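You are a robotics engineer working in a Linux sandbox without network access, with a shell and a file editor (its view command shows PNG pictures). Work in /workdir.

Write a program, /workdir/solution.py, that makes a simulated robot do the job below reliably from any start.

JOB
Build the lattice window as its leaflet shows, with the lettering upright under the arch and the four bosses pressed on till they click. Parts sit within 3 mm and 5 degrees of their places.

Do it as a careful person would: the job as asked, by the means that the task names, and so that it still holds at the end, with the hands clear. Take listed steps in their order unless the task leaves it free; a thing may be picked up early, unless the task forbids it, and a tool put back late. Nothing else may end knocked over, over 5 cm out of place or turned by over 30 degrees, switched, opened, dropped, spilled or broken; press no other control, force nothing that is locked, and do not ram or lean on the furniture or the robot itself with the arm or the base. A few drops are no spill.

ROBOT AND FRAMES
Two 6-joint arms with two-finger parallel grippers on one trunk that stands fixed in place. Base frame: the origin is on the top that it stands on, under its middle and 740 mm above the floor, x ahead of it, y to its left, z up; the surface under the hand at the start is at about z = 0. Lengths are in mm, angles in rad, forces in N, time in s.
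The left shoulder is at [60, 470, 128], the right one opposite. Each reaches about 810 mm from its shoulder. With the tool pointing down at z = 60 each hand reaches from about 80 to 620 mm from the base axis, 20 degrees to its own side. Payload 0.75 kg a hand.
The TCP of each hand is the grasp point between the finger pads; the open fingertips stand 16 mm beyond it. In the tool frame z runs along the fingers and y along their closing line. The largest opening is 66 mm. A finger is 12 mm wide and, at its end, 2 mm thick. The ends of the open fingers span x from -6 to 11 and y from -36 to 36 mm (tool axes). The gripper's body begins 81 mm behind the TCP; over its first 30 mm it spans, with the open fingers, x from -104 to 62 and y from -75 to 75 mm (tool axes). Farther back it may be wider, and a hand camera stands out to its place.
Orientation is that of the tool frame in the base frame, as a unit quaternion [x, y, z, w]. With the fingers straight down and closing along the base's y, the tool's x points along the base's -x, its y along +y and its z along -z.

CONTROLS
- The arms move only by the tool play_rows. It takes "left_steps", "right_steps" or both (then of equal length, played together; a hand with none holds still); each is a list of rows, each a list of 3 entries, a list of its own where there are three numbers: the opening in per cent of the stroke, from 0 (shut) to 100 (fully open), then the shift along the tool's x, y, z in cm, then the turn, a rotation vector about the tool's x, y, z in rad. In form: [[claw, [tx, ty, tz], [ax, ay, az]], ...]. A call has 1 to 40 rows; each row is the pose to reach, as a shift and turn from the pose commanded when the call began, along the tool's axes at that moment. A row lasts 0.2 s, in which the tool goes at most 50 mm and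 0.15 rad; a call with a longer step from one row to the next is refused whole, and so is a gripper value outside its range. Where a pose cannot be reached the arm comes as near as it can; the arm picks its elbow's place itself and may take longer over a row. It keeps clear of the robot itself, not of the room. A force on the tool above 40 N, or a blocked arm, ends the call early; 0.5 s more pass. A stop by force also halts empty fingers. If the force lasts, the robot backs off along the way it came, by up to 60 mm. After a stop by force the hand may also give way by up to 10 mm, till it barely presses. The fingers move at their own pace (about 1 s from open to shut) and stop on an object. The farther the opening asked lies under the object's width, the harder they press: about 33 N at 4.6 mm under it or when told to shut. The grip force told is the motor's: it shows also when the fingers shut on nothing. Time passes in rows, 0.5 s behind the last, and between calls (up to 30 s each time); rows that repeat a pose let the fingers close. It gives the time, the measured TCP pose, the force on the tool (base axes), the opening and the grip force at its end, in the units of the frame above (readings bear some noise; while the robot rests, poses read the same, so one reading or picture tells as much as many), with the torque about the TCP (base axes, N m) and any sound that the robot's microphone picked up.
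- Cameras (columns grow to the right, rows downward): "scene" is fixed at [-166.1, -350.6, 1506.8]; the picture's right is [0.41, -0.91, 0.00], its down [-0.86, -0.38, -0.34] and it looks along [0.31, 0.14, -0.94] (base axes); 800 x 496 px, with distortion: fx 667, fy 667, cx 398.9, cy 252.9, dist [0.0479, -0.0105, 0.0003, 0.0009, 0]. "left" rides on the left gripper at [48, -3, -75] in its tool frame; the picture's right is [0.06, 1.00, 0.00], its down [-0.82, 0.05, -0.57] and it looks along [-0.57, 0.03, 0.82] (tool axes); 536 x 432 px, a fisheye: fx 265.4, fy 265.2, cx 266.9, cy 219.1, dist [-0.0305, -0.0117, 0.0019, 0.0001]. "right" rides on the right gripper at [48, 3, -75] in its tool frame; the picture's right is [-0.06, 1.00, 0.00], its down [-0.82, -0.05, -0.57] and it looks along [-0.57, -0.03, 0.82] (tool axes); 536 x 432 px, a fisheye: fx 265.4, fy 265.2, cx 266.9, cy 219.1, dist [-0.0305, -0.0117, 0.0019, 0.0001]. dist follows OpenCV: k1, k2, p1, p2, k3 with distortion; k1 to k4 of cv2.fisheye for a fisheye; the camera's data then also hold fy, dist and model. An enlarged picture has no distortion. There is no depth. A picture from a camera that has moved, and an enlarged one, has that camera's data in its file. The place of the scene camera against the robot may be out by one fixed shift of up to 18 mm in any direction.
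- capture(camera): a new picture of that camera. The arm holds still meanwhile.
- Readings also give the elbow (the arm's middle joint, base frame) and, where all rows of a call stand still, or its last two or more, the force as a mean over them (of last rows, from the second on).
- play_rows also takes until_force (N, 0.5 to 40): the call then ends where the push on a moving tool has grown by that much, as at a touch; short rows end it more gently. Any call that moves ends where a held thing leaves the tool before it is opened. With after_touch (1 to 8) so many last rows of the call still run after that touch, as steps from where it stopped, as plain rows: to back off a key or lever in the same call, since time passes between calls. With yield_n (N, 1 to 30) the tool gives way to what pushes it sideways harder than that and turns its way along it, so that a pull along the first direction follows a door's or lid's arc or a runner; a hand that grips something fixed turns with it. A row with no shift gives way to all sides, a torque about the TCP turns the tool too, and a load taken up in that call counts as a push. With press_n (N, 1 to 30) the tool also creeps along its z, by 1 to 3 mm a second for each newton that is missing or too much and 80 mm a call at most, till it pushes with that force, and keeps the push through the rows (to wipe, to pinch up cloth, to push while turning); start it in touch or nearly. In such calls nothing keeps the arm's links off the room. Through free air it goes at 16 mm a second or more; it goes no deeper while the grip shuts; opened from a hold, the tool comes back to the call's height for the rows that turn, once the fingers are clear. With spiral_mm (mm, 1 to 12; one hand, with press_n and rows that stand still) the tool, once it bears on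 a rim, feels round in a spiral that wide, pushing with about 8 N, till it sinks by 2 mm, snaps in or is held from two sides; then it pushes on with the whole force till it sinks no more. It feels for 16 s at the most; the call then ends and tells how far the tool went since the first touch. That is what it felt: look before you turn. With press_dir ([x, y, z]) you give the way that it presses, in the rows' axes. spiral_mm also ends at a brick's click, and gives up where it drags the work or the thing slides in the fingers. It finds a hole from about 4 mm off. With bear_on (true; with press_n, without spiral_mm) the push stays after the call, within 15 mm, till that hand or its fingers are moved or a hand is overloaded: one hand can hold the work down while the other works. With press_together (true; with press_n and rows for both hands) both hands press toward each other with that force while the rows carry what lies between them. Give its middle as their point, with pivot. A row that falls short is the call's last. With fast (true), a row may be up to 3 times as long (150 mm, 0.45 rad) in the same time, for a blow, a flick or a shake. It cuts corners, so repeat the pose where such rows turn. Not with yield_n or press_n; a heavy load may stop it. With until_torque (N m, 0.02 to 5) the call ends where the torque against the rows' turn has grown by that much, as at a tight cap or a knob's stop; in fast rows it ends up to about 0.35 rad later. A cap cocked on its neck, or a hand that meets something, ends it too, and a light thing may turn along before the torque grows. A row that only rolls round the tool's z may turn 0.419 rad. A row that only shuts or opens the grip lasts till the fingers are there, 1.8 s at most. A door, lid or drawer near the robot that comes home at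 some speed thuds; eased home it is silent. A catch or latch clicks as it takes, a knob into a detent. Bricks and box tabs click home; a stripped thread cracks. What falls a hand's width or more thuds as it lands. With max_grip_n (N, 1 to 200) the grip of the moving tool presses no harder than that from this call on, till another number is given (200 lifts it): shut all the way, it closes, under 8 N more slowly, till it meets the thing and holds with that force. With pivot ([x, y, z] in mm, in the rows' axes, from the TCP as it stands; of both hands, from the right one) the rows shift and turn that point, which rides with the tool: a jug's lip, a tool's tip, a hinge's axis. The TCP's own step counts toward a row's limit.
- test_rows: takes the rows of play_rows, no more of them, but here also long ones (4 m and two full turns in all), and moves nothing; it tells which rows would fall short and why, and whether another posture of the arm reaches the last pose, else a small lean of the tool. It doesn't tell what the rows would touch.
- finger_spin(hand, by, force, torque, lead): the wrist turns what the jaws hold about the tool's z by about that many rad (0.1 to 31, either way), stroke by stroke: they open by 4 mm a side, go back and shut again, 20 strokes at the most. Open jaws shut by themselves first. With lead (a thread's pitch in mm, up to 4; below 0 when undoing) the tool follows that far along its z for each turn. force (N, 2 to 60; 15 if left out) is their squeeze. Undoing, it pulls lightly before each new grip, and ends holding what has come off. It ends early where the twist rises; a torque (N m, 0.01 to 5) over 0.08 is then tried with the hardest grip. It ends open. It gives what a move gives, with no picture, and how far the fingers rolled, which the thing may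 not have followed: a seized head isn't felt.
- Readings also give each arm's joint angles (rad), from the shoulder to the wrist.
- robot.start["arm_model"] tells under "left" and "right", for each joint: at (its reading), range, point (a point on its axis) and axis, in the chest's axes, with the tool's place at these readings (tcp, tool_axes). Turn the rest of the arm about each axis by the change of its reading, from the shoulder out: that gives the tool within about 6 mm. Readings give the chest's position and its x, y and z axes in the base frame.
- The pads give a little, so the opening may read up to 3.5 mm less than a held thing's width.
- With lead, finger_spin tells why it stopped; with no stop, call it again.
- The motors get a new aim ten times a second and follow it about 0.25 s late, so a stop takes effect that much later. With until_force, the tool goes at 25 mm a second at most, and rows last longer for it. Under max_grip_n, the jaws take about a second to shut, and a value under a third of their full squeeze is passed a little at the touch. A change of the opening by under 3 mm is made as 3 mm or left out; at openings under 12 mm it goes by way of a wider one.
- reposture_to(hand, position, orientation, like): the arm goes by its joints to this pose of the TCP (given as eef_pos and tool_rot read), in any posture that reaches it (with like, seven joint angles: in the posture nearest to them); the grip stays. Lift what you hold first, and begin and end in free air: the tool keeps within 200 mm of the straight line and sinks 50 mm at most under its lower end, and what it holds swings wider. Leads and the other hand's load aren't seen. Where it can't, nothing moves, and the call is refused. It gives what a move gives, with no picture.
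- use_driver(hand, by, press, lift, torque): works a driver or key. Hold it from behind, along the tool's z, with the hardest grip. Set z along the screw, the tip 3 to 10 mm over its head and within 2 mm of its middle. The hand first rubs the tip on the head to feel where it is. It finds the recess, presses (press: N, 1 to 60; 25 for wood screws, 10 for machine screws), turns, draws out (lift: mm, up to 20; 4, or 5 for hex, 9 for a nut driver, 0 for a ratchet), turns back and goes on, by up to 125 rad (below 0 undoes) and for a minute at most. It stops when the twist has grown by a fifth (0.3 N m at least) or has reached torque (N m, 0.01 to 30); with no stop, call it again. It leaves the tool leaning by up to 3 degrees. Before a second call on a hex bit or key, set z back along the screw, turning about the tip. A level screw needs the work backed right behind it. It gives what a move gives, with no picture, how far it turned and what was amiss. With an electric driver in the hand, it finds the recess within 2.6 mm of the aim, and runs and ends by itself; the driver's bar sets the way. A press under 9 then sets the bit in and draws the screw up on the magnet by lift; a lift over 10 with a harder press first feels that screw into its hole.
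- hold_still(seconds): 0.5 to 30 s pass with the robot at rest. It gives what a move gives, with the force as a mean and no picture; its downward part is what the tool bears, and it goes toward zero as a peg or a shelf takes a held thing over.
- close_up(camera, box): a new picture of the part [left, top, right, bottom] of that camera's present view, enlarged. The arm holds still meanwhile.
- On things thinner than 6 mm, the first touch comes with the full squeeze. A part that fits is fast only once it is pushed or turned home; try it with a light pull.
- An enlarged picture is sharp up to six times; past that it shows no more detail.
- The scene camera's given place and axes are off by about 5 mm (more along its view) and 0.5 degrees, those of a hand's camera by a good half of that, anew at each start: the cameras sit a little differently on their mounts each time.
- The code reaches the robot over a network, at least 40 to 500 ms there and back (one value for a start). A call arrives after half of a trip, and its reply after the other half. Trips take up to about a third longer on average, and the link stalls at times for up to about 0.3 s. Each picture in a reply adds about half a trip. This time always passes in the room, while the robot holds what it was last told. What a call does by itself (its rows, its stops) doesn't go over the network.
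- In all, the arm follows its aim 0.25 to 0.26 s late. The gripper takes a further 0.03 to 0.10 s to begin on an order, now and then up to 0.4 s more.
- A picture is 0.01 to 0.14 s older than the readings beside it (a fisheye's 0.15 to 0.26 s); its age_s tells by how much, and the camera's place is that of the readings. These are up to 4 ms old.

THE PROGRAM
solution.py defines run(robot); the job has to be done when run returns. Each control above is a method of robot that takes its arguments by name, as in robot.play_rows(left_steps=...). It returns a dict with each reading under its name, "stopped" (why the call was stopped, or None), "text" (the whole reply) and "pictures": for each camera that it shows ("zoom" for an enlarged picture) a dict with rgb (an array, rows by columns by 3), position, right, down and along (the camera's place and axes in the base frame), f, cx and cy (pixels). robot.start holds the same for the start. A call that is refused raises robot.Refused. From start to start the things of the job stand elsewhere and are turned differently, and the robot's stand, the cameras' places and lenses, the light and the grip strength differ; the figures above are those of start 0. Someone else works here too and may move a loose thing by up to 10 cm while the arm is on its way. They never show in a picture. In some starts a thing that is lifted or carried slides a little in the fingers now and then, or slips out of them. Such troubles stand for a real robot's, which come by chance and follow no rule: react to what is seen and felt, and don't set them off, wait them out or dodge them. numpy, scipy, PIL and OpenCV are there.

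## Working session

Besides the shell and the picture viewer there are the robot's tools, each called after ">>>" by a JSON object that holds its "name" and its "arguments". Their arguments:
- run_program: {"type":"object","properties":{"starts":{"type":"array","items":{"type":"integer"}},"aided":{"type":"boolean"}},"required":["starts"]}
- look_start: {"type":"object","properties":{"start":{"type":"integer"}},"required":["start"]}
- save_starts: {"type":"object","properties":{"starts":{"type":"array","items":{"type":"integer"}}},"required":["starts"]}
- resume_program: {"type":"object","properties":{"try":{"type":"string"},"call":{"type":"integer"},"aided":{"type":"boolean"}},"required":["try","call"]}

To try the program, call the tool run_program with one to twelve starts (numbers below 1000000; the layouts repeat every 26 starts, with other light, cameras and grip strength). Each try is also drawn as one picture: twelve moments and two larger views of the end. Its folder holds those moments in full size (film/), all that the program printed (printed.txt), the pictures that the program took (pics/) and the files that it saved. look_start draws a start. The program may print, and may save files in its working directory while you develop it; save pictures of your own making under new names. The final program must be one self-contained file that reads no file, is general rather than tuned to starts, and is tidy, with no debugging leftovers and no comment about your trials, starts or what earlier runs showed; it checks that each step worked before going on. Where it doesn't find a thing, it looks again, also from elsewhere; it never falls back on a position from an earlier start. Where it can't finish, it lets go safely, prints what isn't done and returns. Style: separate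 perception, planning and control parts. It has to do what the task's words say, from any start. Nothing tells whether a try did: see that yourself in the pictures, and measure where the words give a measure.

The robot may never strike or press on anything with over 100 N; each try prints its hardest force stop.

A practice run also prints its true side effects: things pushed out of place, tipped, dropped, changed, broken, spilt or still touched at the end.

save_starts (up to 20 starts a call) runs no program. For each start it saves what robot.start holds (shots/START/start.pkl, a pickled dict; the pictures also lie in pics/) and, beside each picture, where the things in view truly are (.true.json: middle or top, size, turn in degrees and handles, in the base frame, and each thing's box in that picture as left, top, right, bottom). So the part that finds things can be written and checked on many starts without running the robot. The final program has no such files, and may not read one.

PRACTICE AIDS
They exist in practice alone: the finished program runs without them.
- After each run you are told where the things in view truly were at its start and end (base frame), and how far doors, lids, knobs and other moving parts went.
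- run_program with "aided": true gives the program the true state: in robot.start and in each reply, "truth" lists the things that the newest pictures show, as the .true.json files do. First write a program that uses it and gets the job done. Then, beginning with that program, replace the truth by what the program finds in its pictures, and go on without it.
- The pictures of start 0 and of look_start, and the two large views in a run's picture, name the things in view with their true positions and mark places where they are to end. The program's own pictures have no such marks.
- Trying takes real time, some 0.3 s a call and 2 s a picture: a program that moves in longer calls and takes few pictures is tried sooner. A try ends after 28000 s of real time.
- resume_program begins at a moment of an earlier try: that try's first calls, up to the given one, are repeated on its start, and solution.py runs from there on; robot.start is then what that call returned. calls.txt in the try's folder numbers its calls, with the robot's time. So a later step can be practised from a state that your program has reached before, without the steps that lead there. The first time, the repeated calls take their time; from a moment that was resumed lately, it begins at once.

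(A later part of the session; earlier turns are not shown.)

>>> {"name": "run_program", "arguments": {"starts": [76,77,78,79,80,81,82,83,84,85,86,87], "aided": false}}

```text
start 76: the program ran to its end; ended at 1596 s after 965 calls; force stops 0; side effects: none; picture: runs/043_start76/film.png
truly, at the start (base frame, mm): long lattice bar middle [223.0, 386.0, 8.0], turned -91.0 degrees; long lattice bar middle [59.0, 193.0, 8.0], turned -34.0 degrees; long lattice bar middle [288.0, 412.0, 8.0], turned 90.0 degrees; flowered lattice bar middle [255.0, -140.0, 8.0], turned 0.0 degrees; flowered lattice bar middle [403.0, -5.0, 8.0], turned 84.0 degrees; flowered lattice bar middle [297.0, -275.0, 8.0], turned -9.0 degrees; flowered lattice bar middle [492.0, -272.0, 8.0], turned -35.0 degrees; window jamb middle [167.0, -333.0, 8.0], turned 6.0 degrees; window jamb middle [273.0, -488.0, 8.0], turned 39.0 degrees; window sill middle [369.0, 395.0, 8.0], turned 79.0 degrees; arched lintel middle [489.0, 437.0, 8.0], turned 93.0 degrees; corner boss middle [388.0, -150.0, 8.0], turned 1.0 degrees; corner boss middle [325.0, -192.0, 8.0], turned -123.0 degrees; corner boss middle [327.0, -101.0, 8.0], turned -9.0 degrees; corner boss middle [141.0, -164.0, 8.0], turned 6.0 degrees; window frame middle [270.0, 50.0, 24.0], turned -90.0 degrees
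truly, at the end (base frame, mm): long lattice bar middle [308.0, 51.0, 14.0], turned -90.0 degrees; long lattice bar middle [270.0, 51.0, 14.0], turned -90.0 degrees; long lattice bar middle [232.0, 51.0, 14.0], turned 90.0 degrees; flowered lattice bar middle [269.0, -6.0, 14.0], turned 0.0 degrees; flowered lattice bar middle [270.0, 108.0, 14.0], turned 180.0 degrees; flowered lattice bar middle [269.0, 31.0, 14.0], turned 0.0 degrees; flowered lattice bar middle [270.0, 70.0, 14.0], turned -180.0 degrees; window jamb middle [270.0, 154.0, 30.0], turned -180.0 degrees; window jamb middle [270.0, -52.0, 30.0], turned 0.0 degrees; window sill middle [186.0, 51.0, 30.0], turned -90.0 degrees; arched lintel middle [366.0, 51.0, 30.0], turned -90.0 degrees; corner boss middle [186.0, -52.0, 47.0], turned -92.0 degrees; corner boss middle [354.0, -53.0, 47.0], turned -68.0 degrees; corner boss middle [354.0, 153.0, 47.0], turned 67.0 degrees; corner boss middle [186.0, 154.0, 47.0], turned 1.0 degrees
Trying again, since the long bar is not where it was.
Trying again, since the boss slipped out of the fingers.
The window is built.

start 77: the program ran to its end; ended at 1250 s after 648 calls; force stops 0; side effects: none; picture: runs/043_start77/film.png
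truly, at the start (base frame, mm): long lattice bar middle [57.0, 125.0, 8.0], turned -153.0 degrees; long lattice bar middle [226.0, 326.0, 8.0], turned 73.0 degrees; long lattice bar middle [307.0, 336.0, 8.0], turned -92.0 degrees; flowered lattice bar middle [283.0, -155.0, 8.0], turned -175.0 degrees; flowered lattice bar middle [263.0, -473.0, 8.0], turned 138.0 degrees; flowered lattice bar middle [274.0, -275.0, 8.0], turned 178.0 degrees; flowered lattice bar middle [270.0, -220.0, 8.0], turned 5.0 degrees; window jamb middle [277.0, -321.0, 8.0], turned -2.0 degrees; window jamb middle [292.0, -378.0, 8.0], turned -4.0 degrees; window sill middle [402.0, 399.0, 8.0], turned -106.0 degrees; arched lintel middle [528.0, 377.0, 8.0], turned -99.0 degrees; corner boss middle [445.0, -38.0, 8.0], turned -85.0 degrees; corner boss middle [537.0, -262.0, 8.0], turned 166.0 degrees; corner boss middle [478.0, 57.0, 8.0], turned 57.0 degrees; corner boss middle [398.0, -211.0, 8.0], turned 37.0 degrees; window frame middle [320.0, 50.0, 24.0], turned -90.0 degrees
truly, at the end (base frame, mm): long lattice bar middle [359.0, 49.0, 14.0], turned -90.0 degrees; long lattice bar middle [321.0, 49.0, 14.0], turned 90.0 degrees; long lattice bar middle [283.0, 49.0, 14.0], turned -90.0 degrees; flowered lattice bar middle [321.0, 68.0, 14.0], turned 180.0 degrees; flowered lattice bar middle [321.0, 106.0, 14.0], turned 0.0 degrees; flowered lattice bar middle [321.0, 31.0, 14.0], turned 0.0 degrees; flowered lattice bar middle [322.0, -8.0, 14.0], turned 0.0 degrees; window jamb middle [321.0, 152.0, 30.0], turned 180.0 degrees; window jamb middle [322.0, -54.0, 30.0], turned 0.0 degrees; window sill middle [238.0, 48.0, 30.0], turned -90.0 degrees; arched lintel middle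 [417.0, 48.0, 30.0], turned -90.0 degrees; corner boss middle [405.0, -54.0, 47.0], turned -53.0 degrees; corner boss middle [237.0, 152.0, 47.0], turned -1.0 degrees; corner boss middle [405.0, 152.0, 47.0], turned 66.0 degrees; corner boss middle [237.0, -54.0, 47.0], turned 92.0 degrees
The window is built.

start 78: the program ran to its end; ended at 1574 s after 741 calls; force stops 0; side effects: none; picture: runs/043_start78/film.png
truly, at the start (base frame, mm): long lattice bar middle [141.0, 124.0, 8.0], turned 99.0 degrees; long lattice bar middle [235.0, 265.0, 8.0], turned -63.0 degrees; long lattice bar middle [315.0, 143.0, 8.0], turned 90.0 degrees; flowered lattice bar middle [265.0, -320.0, 8.0], turned 12.0 degrees; flowered lattice bar middle [123.0, -134.0, 8.0], turned 155.0 degrees; flowered lattice bar middle [480.0, -147.0, 8.0], turned -107.0 degrees; flowered lattice bar middle [270.0, -408.0, 8.0], turned -2.0 degrees; window jamb middle [294.0, -473.0, 8.0], turned -6.0 degrees; window jamb middle [198.0, -631.0, 8.0], turned -63.0 degrees; window sill middle [383.0, 245.0, 8.0], turned 92.0 degrees; arched lintel middle [448.0, 253.0, 8.0], turned -88.0 degrees; corner boss middle [552.0, -470.0, 8.0], turned 141.0 degrees; corner boss middle [349.0, -619.0, 8.0], turned -49.0 degrees; corner boss middle [390.0, -332.0, 8.0], turned -71.0 degrees; corner boss middle [456.0, -566.0, 8.0], turned -36.0 degrees
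truly, at the end (base frame, mm): long lattice bar middle [358.0, -101.0, 14.0], turned 90.0 degrees; long lattice bar middle [320.0, -101.0, 14.0], turned -90.0 degrees; long lattice bar middle [282.0, -101.0, 14.0], turned 90.0 degrees; flowered lattice bar middle [320.0, -81.0, 14.0], turned 0.0 degrees; flowered lattice bar middle [320.0, -44.0, 14.0], turned 0.0 degrees; flowered lattice bar middle [320.0, -157.0, 14.0], turned -180.0 degrees; flowered lattice bar middle [320.0, -120.0, 14.0], turned 0.0 degrees; window jamb middle [320.0, 2.0, 30.0], turned 0.0 degrees; window jamb middle [320.0, -204.0, 30.0], turned 0.0 degrees; window sill middle [236.0, -102.0, 30.0], turned -90.0 degrees; arched lintel middle [417.0, -101.0, 30.0], turned -90.0 degrees; corner boss middle [236.0, -204.0, 47.0], turned 179.0 degrees; corner boss middle [404.0, -204.0, 47.0], turned 36.0 degrees; corner boss middle [404.0, 2.0, 47.0], turned -51.0 degrees; corner boss middle [236.0, 2.0, 47.0], turned 58.0 degrees; window frame middle [320.0, -101.0, 24.0], turned -90.0 degrees
Trying again, since the flowered bar is not where it was.
The window is built.

start 79: the program ran to its end; ended at 1075 s after 640 calls; force stops 0; side effects: none; picture: runs/043_start79/film.png
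truly, at the start (base frame, mm): long lattice bar middle [282.0, 280.0, 8.0], turned 77.0 degrees; long lattice bar middle [81.0, 201.0, 8.0], turned -82.0 degrees; long lattice bar middle [154.0, 266.0, 8.0], turned -108.0 degrees; flowered lattice bar middle [479.0, -382.0, 8.0], turned 42.0 degrees; flowered lattice bar middle [156.0, 46.0, 8.0], turned 85.0 degrees; flowered lattice bar middle [247.0, -205.0, 8.0], turned -176.0 degrees; flowered lattice bar middle [255.0, -382.0, 8.0], turned -156.0 degrees; window jamb middle [189.0, -155.0, 8.0], turned 4.0 degrees; window jamb middle [277.0, -535.0, 8.0], turned -34.0 degrees; window sill middle [378.0, 333.0, 8.0], turned -89.0 degrees; arched lintel middle [459.0, 355.0, 8.0], turned -90.0 degrees; corner boss middle [471.0, 6.0, 8.0], turned -5.0 degrees; corner boss middle [464.0, -122.0, 8.0], turned -153.0 degrees; corner boss middle [314.0, -254.0, 8.0], turned -6.0 degrees; corner boss middle [455.0, -477.0, 8.0], turned 64.0 degrees; window frame middle [320.0, 0.0, 24.0], turned -90.0 degrees
truly, at the end (base frame, mm): long lattice bar middle [320.0, 1.0, 14.0], turned 90.0 degrees; long lattice bar middle [358.0, 1.0, 14.0], turned -90.0 degrees; long lattice bar middle [282.0, 1.0, 14.0], turned -90.0 degrees; flowered lattice bar middle [320.0, 20.0, 14.0], turned 0.0 degrees; flowered lattice bar middle [320.0, 58.0, 14.0], turned -180.0 degrees; flowered lattice bar middle [320.0, -55.0, 14.0], turned 180.0 degrees; flowered lattice bar middle [320.0, -18.0, 14.0], turned -180.0 degrees; window jamb middle [320.0, 105.0, 30.0], turned 180.0 degrees; window jamb middle [320.0, -102.0, 30.0], turned 0.0 degrees; window sill middle [236.0, 1.0, 30.0], turned -90.0 degrees; arched lintel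 middle [416.0, 2.0, 30.0], turned -90.0 degrees; corner boss middle [404.0, 104.0, 47.0], turned -50.0 degrees; corner boss middle [236.0, 104.0, 47.0], turned -120.0 degrees; corner boss middle [404.0, -102.0, 47.0], turned -14.0 degrees; corner boss middle [236.0, -102.0, 47.0], turned 135.0 degrees
The window is built.

start 80: the program ran to its end; ended at 1255 s after 763 calls; force stops 0; side effects: none; picture: runs/043_start80/film.png
truly, at the start (base frame, mm): long lattice bar middle [45.0, 137.0, 8.0], turned 156.0 degrees; long lattice bar middle [189.0, 341.0, 8.0], turned -112.0 degrees; long lattice bar middle [265.0, 382.0, 8.0], turned -84.0 degrees; flowered lattice bar middle [216.0, -131.0, 8.0], turned 13.0 degrees; flowered lattice bar middle [510.0, -271.0, 8.0], turned -17.0 degrees; flowered lattice bar middle [301.0, -481.0, 8.0], turned -142.0 degrees; flowered lattice bar middle [190.0, -244.0, 8.0], turned -174.0 degrees; window jamb middle [257.0, -346.0, 8.0], turned 1.0 degrees; window jamb middle [284.0, -389.0, 8.0], turned 0.0 degrees; window sill middle [328.0, 360.0, 8.0], turned -90.0 degrees; arched lintel middle [397.0, 366.0, 8.0], turned -88.0 degrees; corner boss middle [396.0, -119.0, 8.0], turned -32.0 degrees; corner boss middle [407.0, -24.0, 8.0], turned 83.0 degrees; corner boss middle [411.0, -452.0, 8.0], turned 21.0 degrees; corner boss middle [345.0, -189.0, 8.0], turned 6.0 degrees; window frame middle [270.0, 50.0, 24.0], turned -90.0 degrees
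truly, at the end (base frame, mm): long lattice bar middle [307.0, 51.0, 14.0], turned 90.0 degrees; long lattice bar middle [269.0, 51.0, 14.0], turned -90.0 degrees; long lattice bar middle [231.0, 51.0, 14.0], turned -90.0 degrees; flowered lattice bar middle [268.0, 32.0, 14.0], turned 0.0 degrees; flowered lattice bar middle [269.0, 70.0, 14.0], turned 0.0 degrees; flowered lattice bar middle [269.0, -6.0, 14.0], turned 180.0 degrees; flowered lattice bar middle [269.0, 108.0, 14.0], turned 0.0 degrees; window jamb middle [269.0, 154.0, 30.0], turned 180.0 degrees; window jamb middle [269.0, -52.0, 30.0], turned 0.0 degrees; window sill middle [185.0, 51.0, 30.0], turned -90.0 degrees; arched lintel middle [364.0, 51.0, 30.0], turned -90.0 degrees; corner boss middle [185.0, 154.0, 47.0], turned -21.0 degrees; corner boss middle [353.0, 154.0, 47.0], turned 110.0 degrees; corner boss middle [185.0, -52.0, 47.0], turned 90.0 degrees; corner boss middle [353.0, -52.0, 47.0], turned 2.0 degrees
The window is built.

start 81: the program ran to its end; ended at 1251 s after 706 calls; force stops 0; side effects: none; picture: runs/043_start81/film.png
truly, at the start (base frame, mm): long lattice bar middle [290.0, 256.0, 8.0], turned 93.0 degrees; long lattice bar middle [244.0, 227.0, 8.0], turned -90.0 degrees; long lattice bar middle [107.0, 71.0, 8.0], turned -82.0 degrees; flowered lattice bar middle [115.0, -167.0, 8.0], turned -118.0 degrees; flowered lattice bar middle [195.0, -285.0, 8.0], turned 5.0 degrees; flowered lattice bar middle [229.0, -400.0, 8.0], turned 6.0 degrees; flowered lattice bar middle [571.0, -474.0, 8.0], turned 89.0 degrees; window jamb middle [334.0, -480.0, 8.0], turned -11.0 degrees; window jamb middle [291.0, -588.0, 8.0],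 turned -161.0 degrees; window sill middle [346.0, 342.0, 8.0], turned 83.0 degrees; arched lintel middle [507.0, 270.0, 8.0], turned -129.0 degrees; corner boss middle [430.0, -342.0, 8.0], turned -110.0 degrees; corner boss middle [472.0, -159.0, 8.0], turned 54.0 degrees; corner boss middle [490.0, -495.0, 8.0], turned 86.0 degrees; corner boss middle [486.0, -541.0, 8.0], turned -173.0 degrees; window frame middle [320.0, -100.0, 24.0], turned -90.0 degrees
truly, at the end (base frame, mm): long lattice bar middle [283.0, -99.0, 14.0], turned 90.0 degrees; long lattice bar middle [321.0, -99.0, 14.0], turned -90.0 degrees; long lattice bar middle [359.0, -99.0, 14.0], turned -90.0 degrees; flowered lattice bar middle [321.0, -157.0, 14.0], turned -180.0 degrees; flowered lattice bar middle [321.0, -119.0, 14.0], turned 0.0 degrees; flowered lattice bar middle [321.0, -42.0, 14.0], turned 0.0 degrees; flowered lattice bar middle [321.0, -80.0, 14.0], turned 0.0 degrees; window jamb middle [322.0, -203.0, 30.0], turned 0.0 degrees; window jamb middle [321.0, 4.0, 30.0], turned -180.0 degrees; window sill middle [237.0, -100.0, 30.0], turned -90.0 degrees; arched lintel middle [417.0, -99.0, 30.0], turned -90.0 degrees; corner boss middle [405.0, 4.0, 47.0], turned -66.0 degrees; corner boss middle [237.0, 4.0, 47.0], turned -21.0 degrees; corner boss middle [237.0, -202.0, 47.0], turned 134.0 degrees; corner boss middle [405.0, -202.0, 47.0], turned -112.0 degrees; window frame middle [321.0, -99.0, 24.0], turned -90.0 degrees
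The window is built.

start 82: the program ran to its end; ended at 1059 s after 646 calls; force stops 0; side effects: none; picture: runs/043_start82/film.png
truly, at the start (base frame, mm): long lattice bar middle [130.0, 274.0, 8.0], turned -102.0 degrees; long lattice bar middle [278.0, 266.0, 8.0], turned 92.0 degrees; long lattice bar middle [213.0, 239.0, 8.0], turned -89.0 degrees; flowered lattice bar middle [305.0, -190.0, 8.0], turned 0.0 degrees; flowered lattice bar middle [263.0, -241.0, 8.0], turned 9.0 degrees; flowered lattice bar middle [358.0, -297.0, 8.0], turned 1.0 degrees; flowered lattice bar middle [183.0, -339.0, 8.0], turned -7.0 degrees; window jamb middle [437.0, -415.0, 8.0], turned -23.0 degrees; window jamb middle [300.0, -550.0, 8.0], turned 163.0 degrees; window sill middle [364.0, 329.0, 8.0], turned -90.0 degrees; arched lintel middle [453.0, 293.0, 8.0], turned -93.0 degrees; corner boss middle [357.0, -156.0, 8.0], turned -4.0 degrees; corner boss middle [649.0, -302.0, 8.0], turned 158.0 degrees; corner boss middle [427.0, -166.0, 8.0], turned 88.0 degrees; corner boss middle [187.0, -121.0, 8.0], turned 111.0 degrees; window frame middle [320.0, 0.0, 24.0], turned -90.0 degrees
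truly, at the end (base frame, mm): long lattice bar middle [359.0, 0.0, 14.0], turned -90.0 degrees; long lattice bar middle [321.0, 0.0, 14.0], turned 90.0 degrees; long lattice bar middle [282.0, 0.0, 14.0], turned -90.0 degrees; flowered lattice bar middle [320.0, -57.0, 14.0], turned 0.0 degrees; flowered lattice bar middle [320.0, -19.0, 14.0], turned 0.0 degrees; flowered lattice bar middle [320.0, 19.0, 14.0], turned 0.0 degrees; flowered lattice bar middle [320.0, 58.0, 14.0], turned -180.0 degrees; window jamb middle [321.0, 103.0, 30.0], turned 180.0 degrees; window jamb middle [320.0, -103.0, 30.0], turned 180.0 degrees; window sill middle [236.0, 0.0, 30.0], turned -90.0 degrees; arched lintel middle [417.0, -1.0, 30.0], turned -90.0 degrees; corner boss middle [405.0, -103.0, 47.0], turned 2.0 degrees; corner boss middle [237.0, 103.0, 47.0], turned -135.0 degrees; corner boss middle [237.0, -103.0, 47.0], turned -151.0 degrees; corner boss middle [405.0, 103.0, 47.0], turned 136.0 degrees
The window is built.

start 83: the program ran to its end; ended at 1266 s after 761 calls; force stops 0; side effects: none; picture: runs/043_start83/film.png
truly, at the start (base frame, mm): long lattice bar middle [138.0, 104.0, 8.0], turned 76.0 degrees; long lattice bar middle [231.0, 525.0, 8.0], turned 117.0 degrees; long lattice bar middle [311.0, 366.0, 8.0], turned 86.0 degrees; flowered lattice bar middle [300.0, -88.0, 8.0], turned -7.0 degrees; flowered lattice bar middle [302.0, -182.0, 8.0], turned 166.0 degrees; flowered lattice bar middle [74.0, -64.0, 8.0], turned -87.0 degrees; flowered lattice bar middle [415.0, -126.0, 8.0], turned 95.0 degrees; window jamb middle [291.0, -257.0, 8.0], turned 3.0 degrees; window jamb middle [219.0, -365.0, 8.0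], turned -17.0 degrees; window sill middle [378.0, 410.0, 8.0], turned -90.0 degrees; arched lintel middle [439.0, 444.0, 8.0], turned -88.0 degrees; corner boss middle [475.0, 80.0, 8.0], turned -148.0 degrees; corner boss middle [374.0, -406.0, 8.0], turned -64.0 degrees; corner boss middle [458.0, -55.0, 8.0], turned 97.0 degrees; corner boss middle [602.0, -222.0, 8.0], turned -56.0 degrees; window frame middle [320.0, 100.0, 24.0], turned -90.0 degrees
truly, at the end (base frame, mm): long lattice bar middle [320.0, 99.0, 14.0], turned 90.0 degrees; long lattice bar middle [358.0, 99.0, 14.0], turned 90.0 degrees; long lattice bar middle [282.0, 99.0, 14.0], turned 90.0 degrees; flowered lattice bar middle [319.0, 80.0, 14.0], turned 0.0 degrees; flowered lattice bar middle [320.0, 42.0, 14.0], turned 180.0 degrees; flowered lattice bar middle [320.0, 156.0, 14.0], turned 0.0 degrees; flowered lattice bar middle [320.0, 118.0, 14.0], turned -180.0 degrees; window jamb middle [319.0, -4.0, 30.0], turned 0.0 degrees; window jamb middle [319.0, 202.0, 30.0], turned 180.0 degrees; window sill middle [235.0, 98.0, 30.0], turned -90.0 degrees; arched lintel middle [415.0, 98.0, 30.0], turned -90.0 degrees; corner boss middle [404.0, 202.0, 47.0], turned -23.0 degrees; corner boss middle [236.0, -4.0, 47.0], turned 0.0 degrees; corner boss middle [404.0, -4.0, 47.0], turned 82.0 degrees; corner boss middle [236.0, 202.0, 47.0], turned -179.0 degrees; window frame middle [320.0, 99.0, 24.0], turned -90.0 degrees
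Trying again, since the long bar is not where it was.
Trying again, since the jamb slipped out of the fingers.
The window is built.

start 84: the program ran to its end; ended at 1263 s after 776 calls; force stops 0; side effects: none; picture: runs/043_start84/film.png
truly, at the start (base frame, mm): long lattice bar middle [237.0, 395.0, 8.0], turned -91.0 degrees; long lattice bar middle [289.0, 371.0, 8.0], turned 77.0 degrees; long lattice bar middle [123.0, 269.0, 8.0], turned 46.0 degrees; flowered lattice bar middle [316.0, -50.0, 8.0], turned -3.0 degrees; flowered lattice bar middle [226.0, -105.0, 8.0], turned 14.0 degrees; flowered lattice bar middle [293.0, -278.0, 8.0], turned -175.0 degrees; flowered lattice bar middle [302.0, -448.0, 8.0], turned -28.0 degrees; window jamb middle [482.0, -397.0, 8.0], turned -94.0 degrees; window jamb middle [299.0, -342.0, 8.0], turned 8.0 degrees; window sill middle [389.0, 441.0, 8.0], turned -84.0 degrees; arched lintel middle [539.0, 449.0, 8.0], turned -114.0 degrees; corner boss middle [454.0, 45.0, 8.0], turned -154.0 degrees; corner boss middle [477.0, -190.0, 8.0], turned 104.0 degrees; corner boss middle [539.0, -197.0, 8.0], turned -74.0 degrees; corner boss middle [424.0, -94.0, 8.0], turned -135.0 degrees; window frame middle [320.0, 100.0, 24.0], turned -90.0 degrees
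truly, at the end (base frame, mm): long lattice bar middle [322.0, 101.0, 14.0], turned -90.0 degrees; long lattice bar middle [283.0, 101.0, 14.0], turned 90.0 degrees; long lattice bar middle [359.0, 101.0, 14.0], turned 90.0 degrees; flowered lattice bar middle [322.0, 81.0, 14.0], turned -180.0 degrees; flowered lattice bar middle [322.0, 158.0, 14.0], turned -180.0 degrees; flowered lattice bar middle [322.0, 120.0, 14.0], turned 0.0 degrees; flowered lattice bar middle [321.0, 43.0, 14.0], turned -180.0 degrees; window jamb middle [321.0, 204.0, 30.0], turned 0.0 degrees; window jamb middle [321.0, -2.0, 30.0], turned 0.0 degrees; window sill middle [237.0, 101.0, 30.0], turned -90.0 degrees; arched lintel middle [417.0, 101.0, 30.0], turned -90.0 degrees; corner boss middle [405.0, 204.0, 47.0], turned -7.0 degrees; corner boss middle [237.0, -2.0, 47.0], turned 89.0 degrees; corner boss middle [237.0, 204.0, 47.0], turned 141.0 degrees; corner boss middle [405.0, -2.0, 47.0], turned -159.0 degrees; window frame middle [321.0, 101.0, 24.0], turned -90.0 degrees
The window is built.

start 85: the program ran to its end; ended at 1214 s after 662 calls; force stops 0; side effects: none; picture: runs/043_start85/film.png
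truly, at the start (base frame, mm): long lattice bar middle [133.0, 190.0, 8.0], turned -99.0 degrees; long lattice bar middle [240.0, 400.0, 8.0], turned 98.0 degrees; long lattice bar middle [293.0, 289.0, 8.0], turned -95.0 degrees; flowered lattice bar middle [276.0, -509.0, 8.0], turned -29.0 degrees; flowered lattice bar middle [329.0, -240.0, 8.0], turned 5.0 degrees; flowered lattice bar middle [566.0, -435.0, 8.0], turned 98.0 degrees; flowered lattice bar middle [381.0, -166.0, 8.0], turned 4.0 degrees; window jamb middle [295.0, -405.0, 8.0], turned -10.0 degrees; window jamb middle [302.0, -295.0, 8.0], turned 7.0 degrees; window sill middle [381.0, 343.0, 8.0], turned -88.0 degrees; arched lintel middle [444.0, 383.0, 8.0], turned -90.0 degrees; corner boss middle [515.0, -236.0, 8.0], turned -73.0 degrees; corner boss middle [452.0, -30.0, 8.0], turned -63.0 degrees; corner boss middle [123.0, -213.0, 8.0], turned 165.0 degrees; corner boss middle [507.0, -285.0, 8.0], turned -70.0 degrees; window frame middle [320.0, 0.0, 24.0], turned -90.0 degrees
truly, at the end (base frame, mm): long lattice bar middle [321.0, -1.0, 14.0], turned -90.0 degrees; long lattice bar middle [359.0, -1.0, 14.0], turned -90.0 degrees; long lattice bar middle [283.0, -1.0, 14.0], turned -90.0 degrees; flowered lattice bar middle [321.0, -57.0, 14.0], turned 0.0 degrees; flowered lattice bar middle [321.0, 19.0, 14.0], turned 0.0 degrees; flowered lattice bar middle [321.0, -19.0, 14.0], turned -180.0 degrees; flowered lattice bar middle [321.0, 57.0, 14.0], turned 0.0 degrees; window jamb middle [321.0, -104.0, 30.0], turned 0.0 degrees; window jamb middle [322.0, 102.0, 30.0], turned 180.0 degrees; window sill middle [237.0, 0.0, 30.0], turned -90.0 degrees; arched lintel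 middle [418.0, -2.0, 30.0], turned -90.0 degrees; corner boss middle [405.0, 102.0, 47.0], turned -23.0 degrees; corner boss middle [237.0, 102.0, 47.0], turned -136.0 degrees; corner boss middle [405.0, -104.0, 47.0], turned 159.0 degrees; corner boss middle [237.0, -104.0, 47.0], turned -18.0 degrees
The window is built.

start 86: the program ran to its end; ended at 1455 s after 813 calls; force stops 1, the hardest at 40 N; side effects: none; picture: runs/043_start86/film.png
truly, at the start (base frame, mm): long lattice bar middle [178.0, 281.0, 8.0], turned -151.0 degrees; long lattice bar middle [115.0, 44.0, 8.0], turned 64.0 degrees; long lattice bar middle [309.0, 170.0, 8.0], turned -80.0 degrees; flowered lattice bar middle [314.0, -253.0, 8.0], turned 6.0 degrees; flowered lattice bar middle [167.0, -345.0, 8.0], turned -178.0 degrees; flowered lattice bar middle [305.0, -399.0, 8.0], turned 2.0 degrees; flowered lattice bar middle [477.0, -374.0, 8.0], turned 93.0 degrees; window jamb middle [402.0, -649.0, 8.0], turned -10.0 degrees; window jamb middle [322.0, -512.0, 8.0], turned -31.0 degrees; window sill middle [368.0, 199.0, 8.0], turned -91.0 degrees; arched lintel middle [435.0, 202.0, 8.0], turned -90.0 degrees; corner boss middle [539.0, -410.0, 8.0], turned 47.0 degrees; corner boss middle [438.0, -261.0, 8.0], turned 22.0 degrees; corner boss middle [478.0, -203.0, 8.0], turned 96.0 degrees; corner boss middle [568.0, -492.0, 8.0], turned -23.0 degrees; window frame middle [320.0, -100.0, 24.0], turned -90.0 degrees
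truly, at the end (base frame, mm): long lattice bar middle [321.0, -99.0, 14.0], turned -90.0 degrees; long lattice bar middle [359.0, -99.0, 14.0], turned 90.0 degrees; long lattice bar middle [283.0, -99.0, 14.0], turned -90.0 degrees; flowered lattice bar middle [321.0, -118.0, 14.0], turned 0.0 degrees; flowered lattice bar middle [321.0, -42.0, 14.0], turned 180.0 degrees; flowered lattice bar middle [321.0, -80.0, 14.0], turned 0.0 degrees; flowered lattice bar middle [321.0, -156.0, 14.0], turned 0.0 degrees; window jamb middle [321.0, 4.0, 30.0], turned 0.0 degrees; window jamb middle [320.0, -202.0, 30.0], turned 0.0 degrees; window sill middle [236.0, -100.0, 30.0], turned -90.0 degrees; arched lintel middle [416.0, -98.0, 30.0], turned -90.0 degrees; corner boss middle [236.0, 4.0, 47.0], turned 90.0 degrees; corner boss middle [404.0, 4.0, 47.0], turned 23.0 degrees; corner boss middle [237.0, -202.0, 47.0], turned -54.0 degrees; corner boss middle [405.0, -202.0, 47.0], turned 22.0 degrees; window frame middle [320.0, -99.0, 24.0], turned -90.0 degrees
Trying again, since the flowered bar slipped out of the fingers.
The window is built.

start 87: the program ran to its end; ended at 1464 s after 877 calls; force stops 0; side effects: none; picture: runs/043_start87/film.png
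truly, at the start (base frame, mm): long lattice bar middle [149.0, 298.0, 8.0], turned -123.0 degrees; long lattice bar middle [172.0, 69.0, 8.0], turned 74.0 degrees; long lattice bar middle [284.0, 299.0, 8.0], turned -72.0 degrees; flowered lattice bar middle [441.0, -237.0, 8.0], turned 70.0 degrees; flowered lattice bar middle [277.0, -150.0, 8.0], turned 6.0 degrees; flowered lattice bar middle [292.0, -283.0, 8.0], turned -7.0 degrees; flowered lattice bar middle [305.0, -328.0, 8.0], turned 0.0 degrees; window jamb middle [295.0, -383.0, 8.0], turned 12.0 degrees; window jamb middle [335.0, -542.0, 8.0], turned 30.0 degrees; window sill middle [402.0, 311.0, 8.0], turned -90.0 degrees; arched lintel middle [468.0, 297.0, 8.0], turned -94.0 degrees; corner boss middle [537.0, -328.0, 8.0], turned -34.0 degrees; corner boss middle [460.0, 4.0, 8.0], turned 121.0 degrees; corner boss middle [461.0, -373.0, 8.0], turned -169.0 degrees; corner boss middle [219.0, -201.0, 8.0], turned -7.0 degrees; window frame middle [320.0, 0.0, 24.0], turned -90.0 degrees
truly, at the end (base frame, mm): long lattice bar middle [357.0, 0.0, 14.0], turned 90.0 degrees; long lattice bar middle [319.0, 0.0, 14.0], turned 90.0 degrees; long lattice bar middle [281.0, 0.0, 14.0], turned -90.0 degrees; flowered lattice bar middle [319.0, 20.0, 14.0], turned 0.0 degrees; flowered lattice bar middle [319.0, -18.0, 14.0], turned 0.0 degrees; flowered lattice bar middle [319.0, -57.0, 14.0], turned 0.0 degrees; flowered lattice bar middle [319.0, 57.0, 14.0], turned 0.0 degrees; window jamb middle [321.0, -103.0, 30.0], turned 0.0 degrees; window jamb middle [319.0, 103.0, 30.0], turned -179.0 degrees; window sill middle [236.0, -1.0, 30.0], turned -89.0 degrees; arched lintel middle [415.0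, 1.0, 30.0], turned -90.0 degrees; corner boss middle [235.0, 103.0, 47.0], turned 48.0 degrees; corner boss middle [403.0, 104.0, 47.0], turned 136.0 degrees; corner boss middle [236.0, -103.0, 47.0], turned -135.0 degrees; corner boss middle [404.0, -102.0, 47.0], turned -22.0 degrees
Trying again, since the flowered bar does not go in.
The window is built.
```

```bash
cd /workdir && ls && ls runs | tail -20
```

```text
build.py
dev
pics
runs
shots
solution.py
src
start0
035_start66
036_start66
037_start66
038_start66
039_start66
040_start66
041_start66
042_start66
043_start76
043_start77
043_start78
043_start79
043_start80
043_start81
043_start82
043_start83
043_start84
043_start85
043_start86
043_start87
```

```bash
cd /workdir && cat dev/nt.sh; cat runs/043_start87/printed.txt | head -50; cat runs/043_start86/printed.txt | head -50
```

```text
#!/bin/bash
# nt.sh RUN [from] [to] : the main events
grep -v "appr\|press \| frame\|hover\|peck\|CHECKP\| held\| part \|at grip\|width\|  down\|SEATED 0\|touch\|heard\|  blob\|lettering\|${TR:-xxxx}" /workdir/runs/$1/notes.txt | awk -v a=${2:-0} -v b=${3:-99999} '$1>=a && $1<=b' | sed 's/lattice //; s/flowered bar/fl/g; s/long bar/lo/g; s/ seat / s/' | cut -c1-130
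Trying again, since the flowered bar does not go in.
The window is built.
Trying again, since the flowered bar slipped out of the fingers.
The window is built.
```

```bash
cd /workdir; dev/nt.sh 043_start87 | head -80
```

```text
3 find_frame -0.72 0.83 [303.4 12.5 9.4]
73 MOVE lo left 0.13 s0 from [264.9 311.8] to [265.4 12.4] grip 0.00 0.00
107 MOVE lo left 0.14 s1 from [155.4 80.2] to [303.4 12.5] grip 0.00 0.00
142 MOVE lo left 2.86 s2 from [130.4 310.3] to [341.4 12.7] grip -38.00 0.00
181 MOVE fl right 0.17 s3 from [ 277.1 -271.4] to [303.7 -44.5] grip -19.00 0.00
227 MOVE fl right 0.18 s2 from [ 261.4 -137.7] to [303.5 -6.5] grip 19.00 0.00
262 MOVE fl right 0.24 s1 from [ 426.3 -224.3] to [303.3 31.5] grip -19.00 0.00
293 MOVE fl right 1.93 s0 from [ 289.2 -315.4] to [303.2 69.5] grip 19.00 0.00
400 MISHAP the fl does not go in
419   FOUND [('fl', 0, 0.73, [288.0, -277.0, 0.0], 0)]
425   FOUND [('fl', 0, 0.77, [288.0, -277.0, 0.0], 0)]
426 MOVE fl right 2.72 s0 from [ 288.3 -277.5] to [303.2 69.5] grip -19.00 0.15
486 MOVE jamb right 0.14 s1 from [ 279.4 -370.6] to [303.9 -90.5] grip 0.00 0.00
514 MOVE jamb right 5.15 sNone from [ 319.2 -529. ] to [113.7 12.2] grip 0.00 0.00
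538 MOVE jamb left 0.14 s0 from [114.2 12. ] to [303. 115.5] grip 0.00 0.00
597 MOVE sill left 0.22 s0 from [383. 324.6] to [219.4 12.2] grip 0.00 0.00
600 MOVE sill left 0.13 s0 from [384.4 323.8] to [219.4 12.2] grip 0.00 0.00
647 MOVE boss left 2.37 sNone from [442.4 17.2] to [377.3 194.9] grip 0.00 0.28
664 MOVE lintel left 1.48 s0 from [437.5 311.1] to [387.4 12.9] grip 0.00 0.28
691 MOVE boss right 0.14 s2 from [ 445.5 -361.5] to [219.9 -90.8] grip 0.00 0.00
751 MOVE boss right 0.14 s3 from [ 204.1 -189.5] to [387.9 -90.1] grip 0.00 0.00
789 MOVE boss left 0.14 s1 from [378.3 195.9] to [387. 115.9] grip 0.00 0.00
829 MOVE boss right 2.39 s0 from [ 521.3 -316.2] to [219. 115.1] grip 0.00 0.28
```

```bash
cd /workdir && dev/nt.sh 043_start86 | grep -n -i -B3 -A6 "stop" | head -60
```

```text
27-565 MOVE lintel right 0.11 s0 from [130. 7.3] to [405.5 -92.5] grip 0.00 0.00
28-598 MOVE boss right 0.14 s3 from [ 570. -485.2] to [ 405.5 -195.5] grip 0.00 0.00
29-633 MOVE boss right 0.14 s0 from [ 540.3 -402.7] to [237.5 10.6] grip 0.00 0.00
30:718    TEXT stopped in row 3 (right hand): the force on the tool passed its limit at 40 N (the readings are from after the stop); 
31-735 MOVE boss right 0.45 s2 from [ 479.6 -195.6] to [ 237.5 -195.4] grip 0.00 0.00
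32-769 MOVE boss right 1.49 s1 from [ 439.8 -253.7] to [405.5 10.5] grip 0.00 0.15
```

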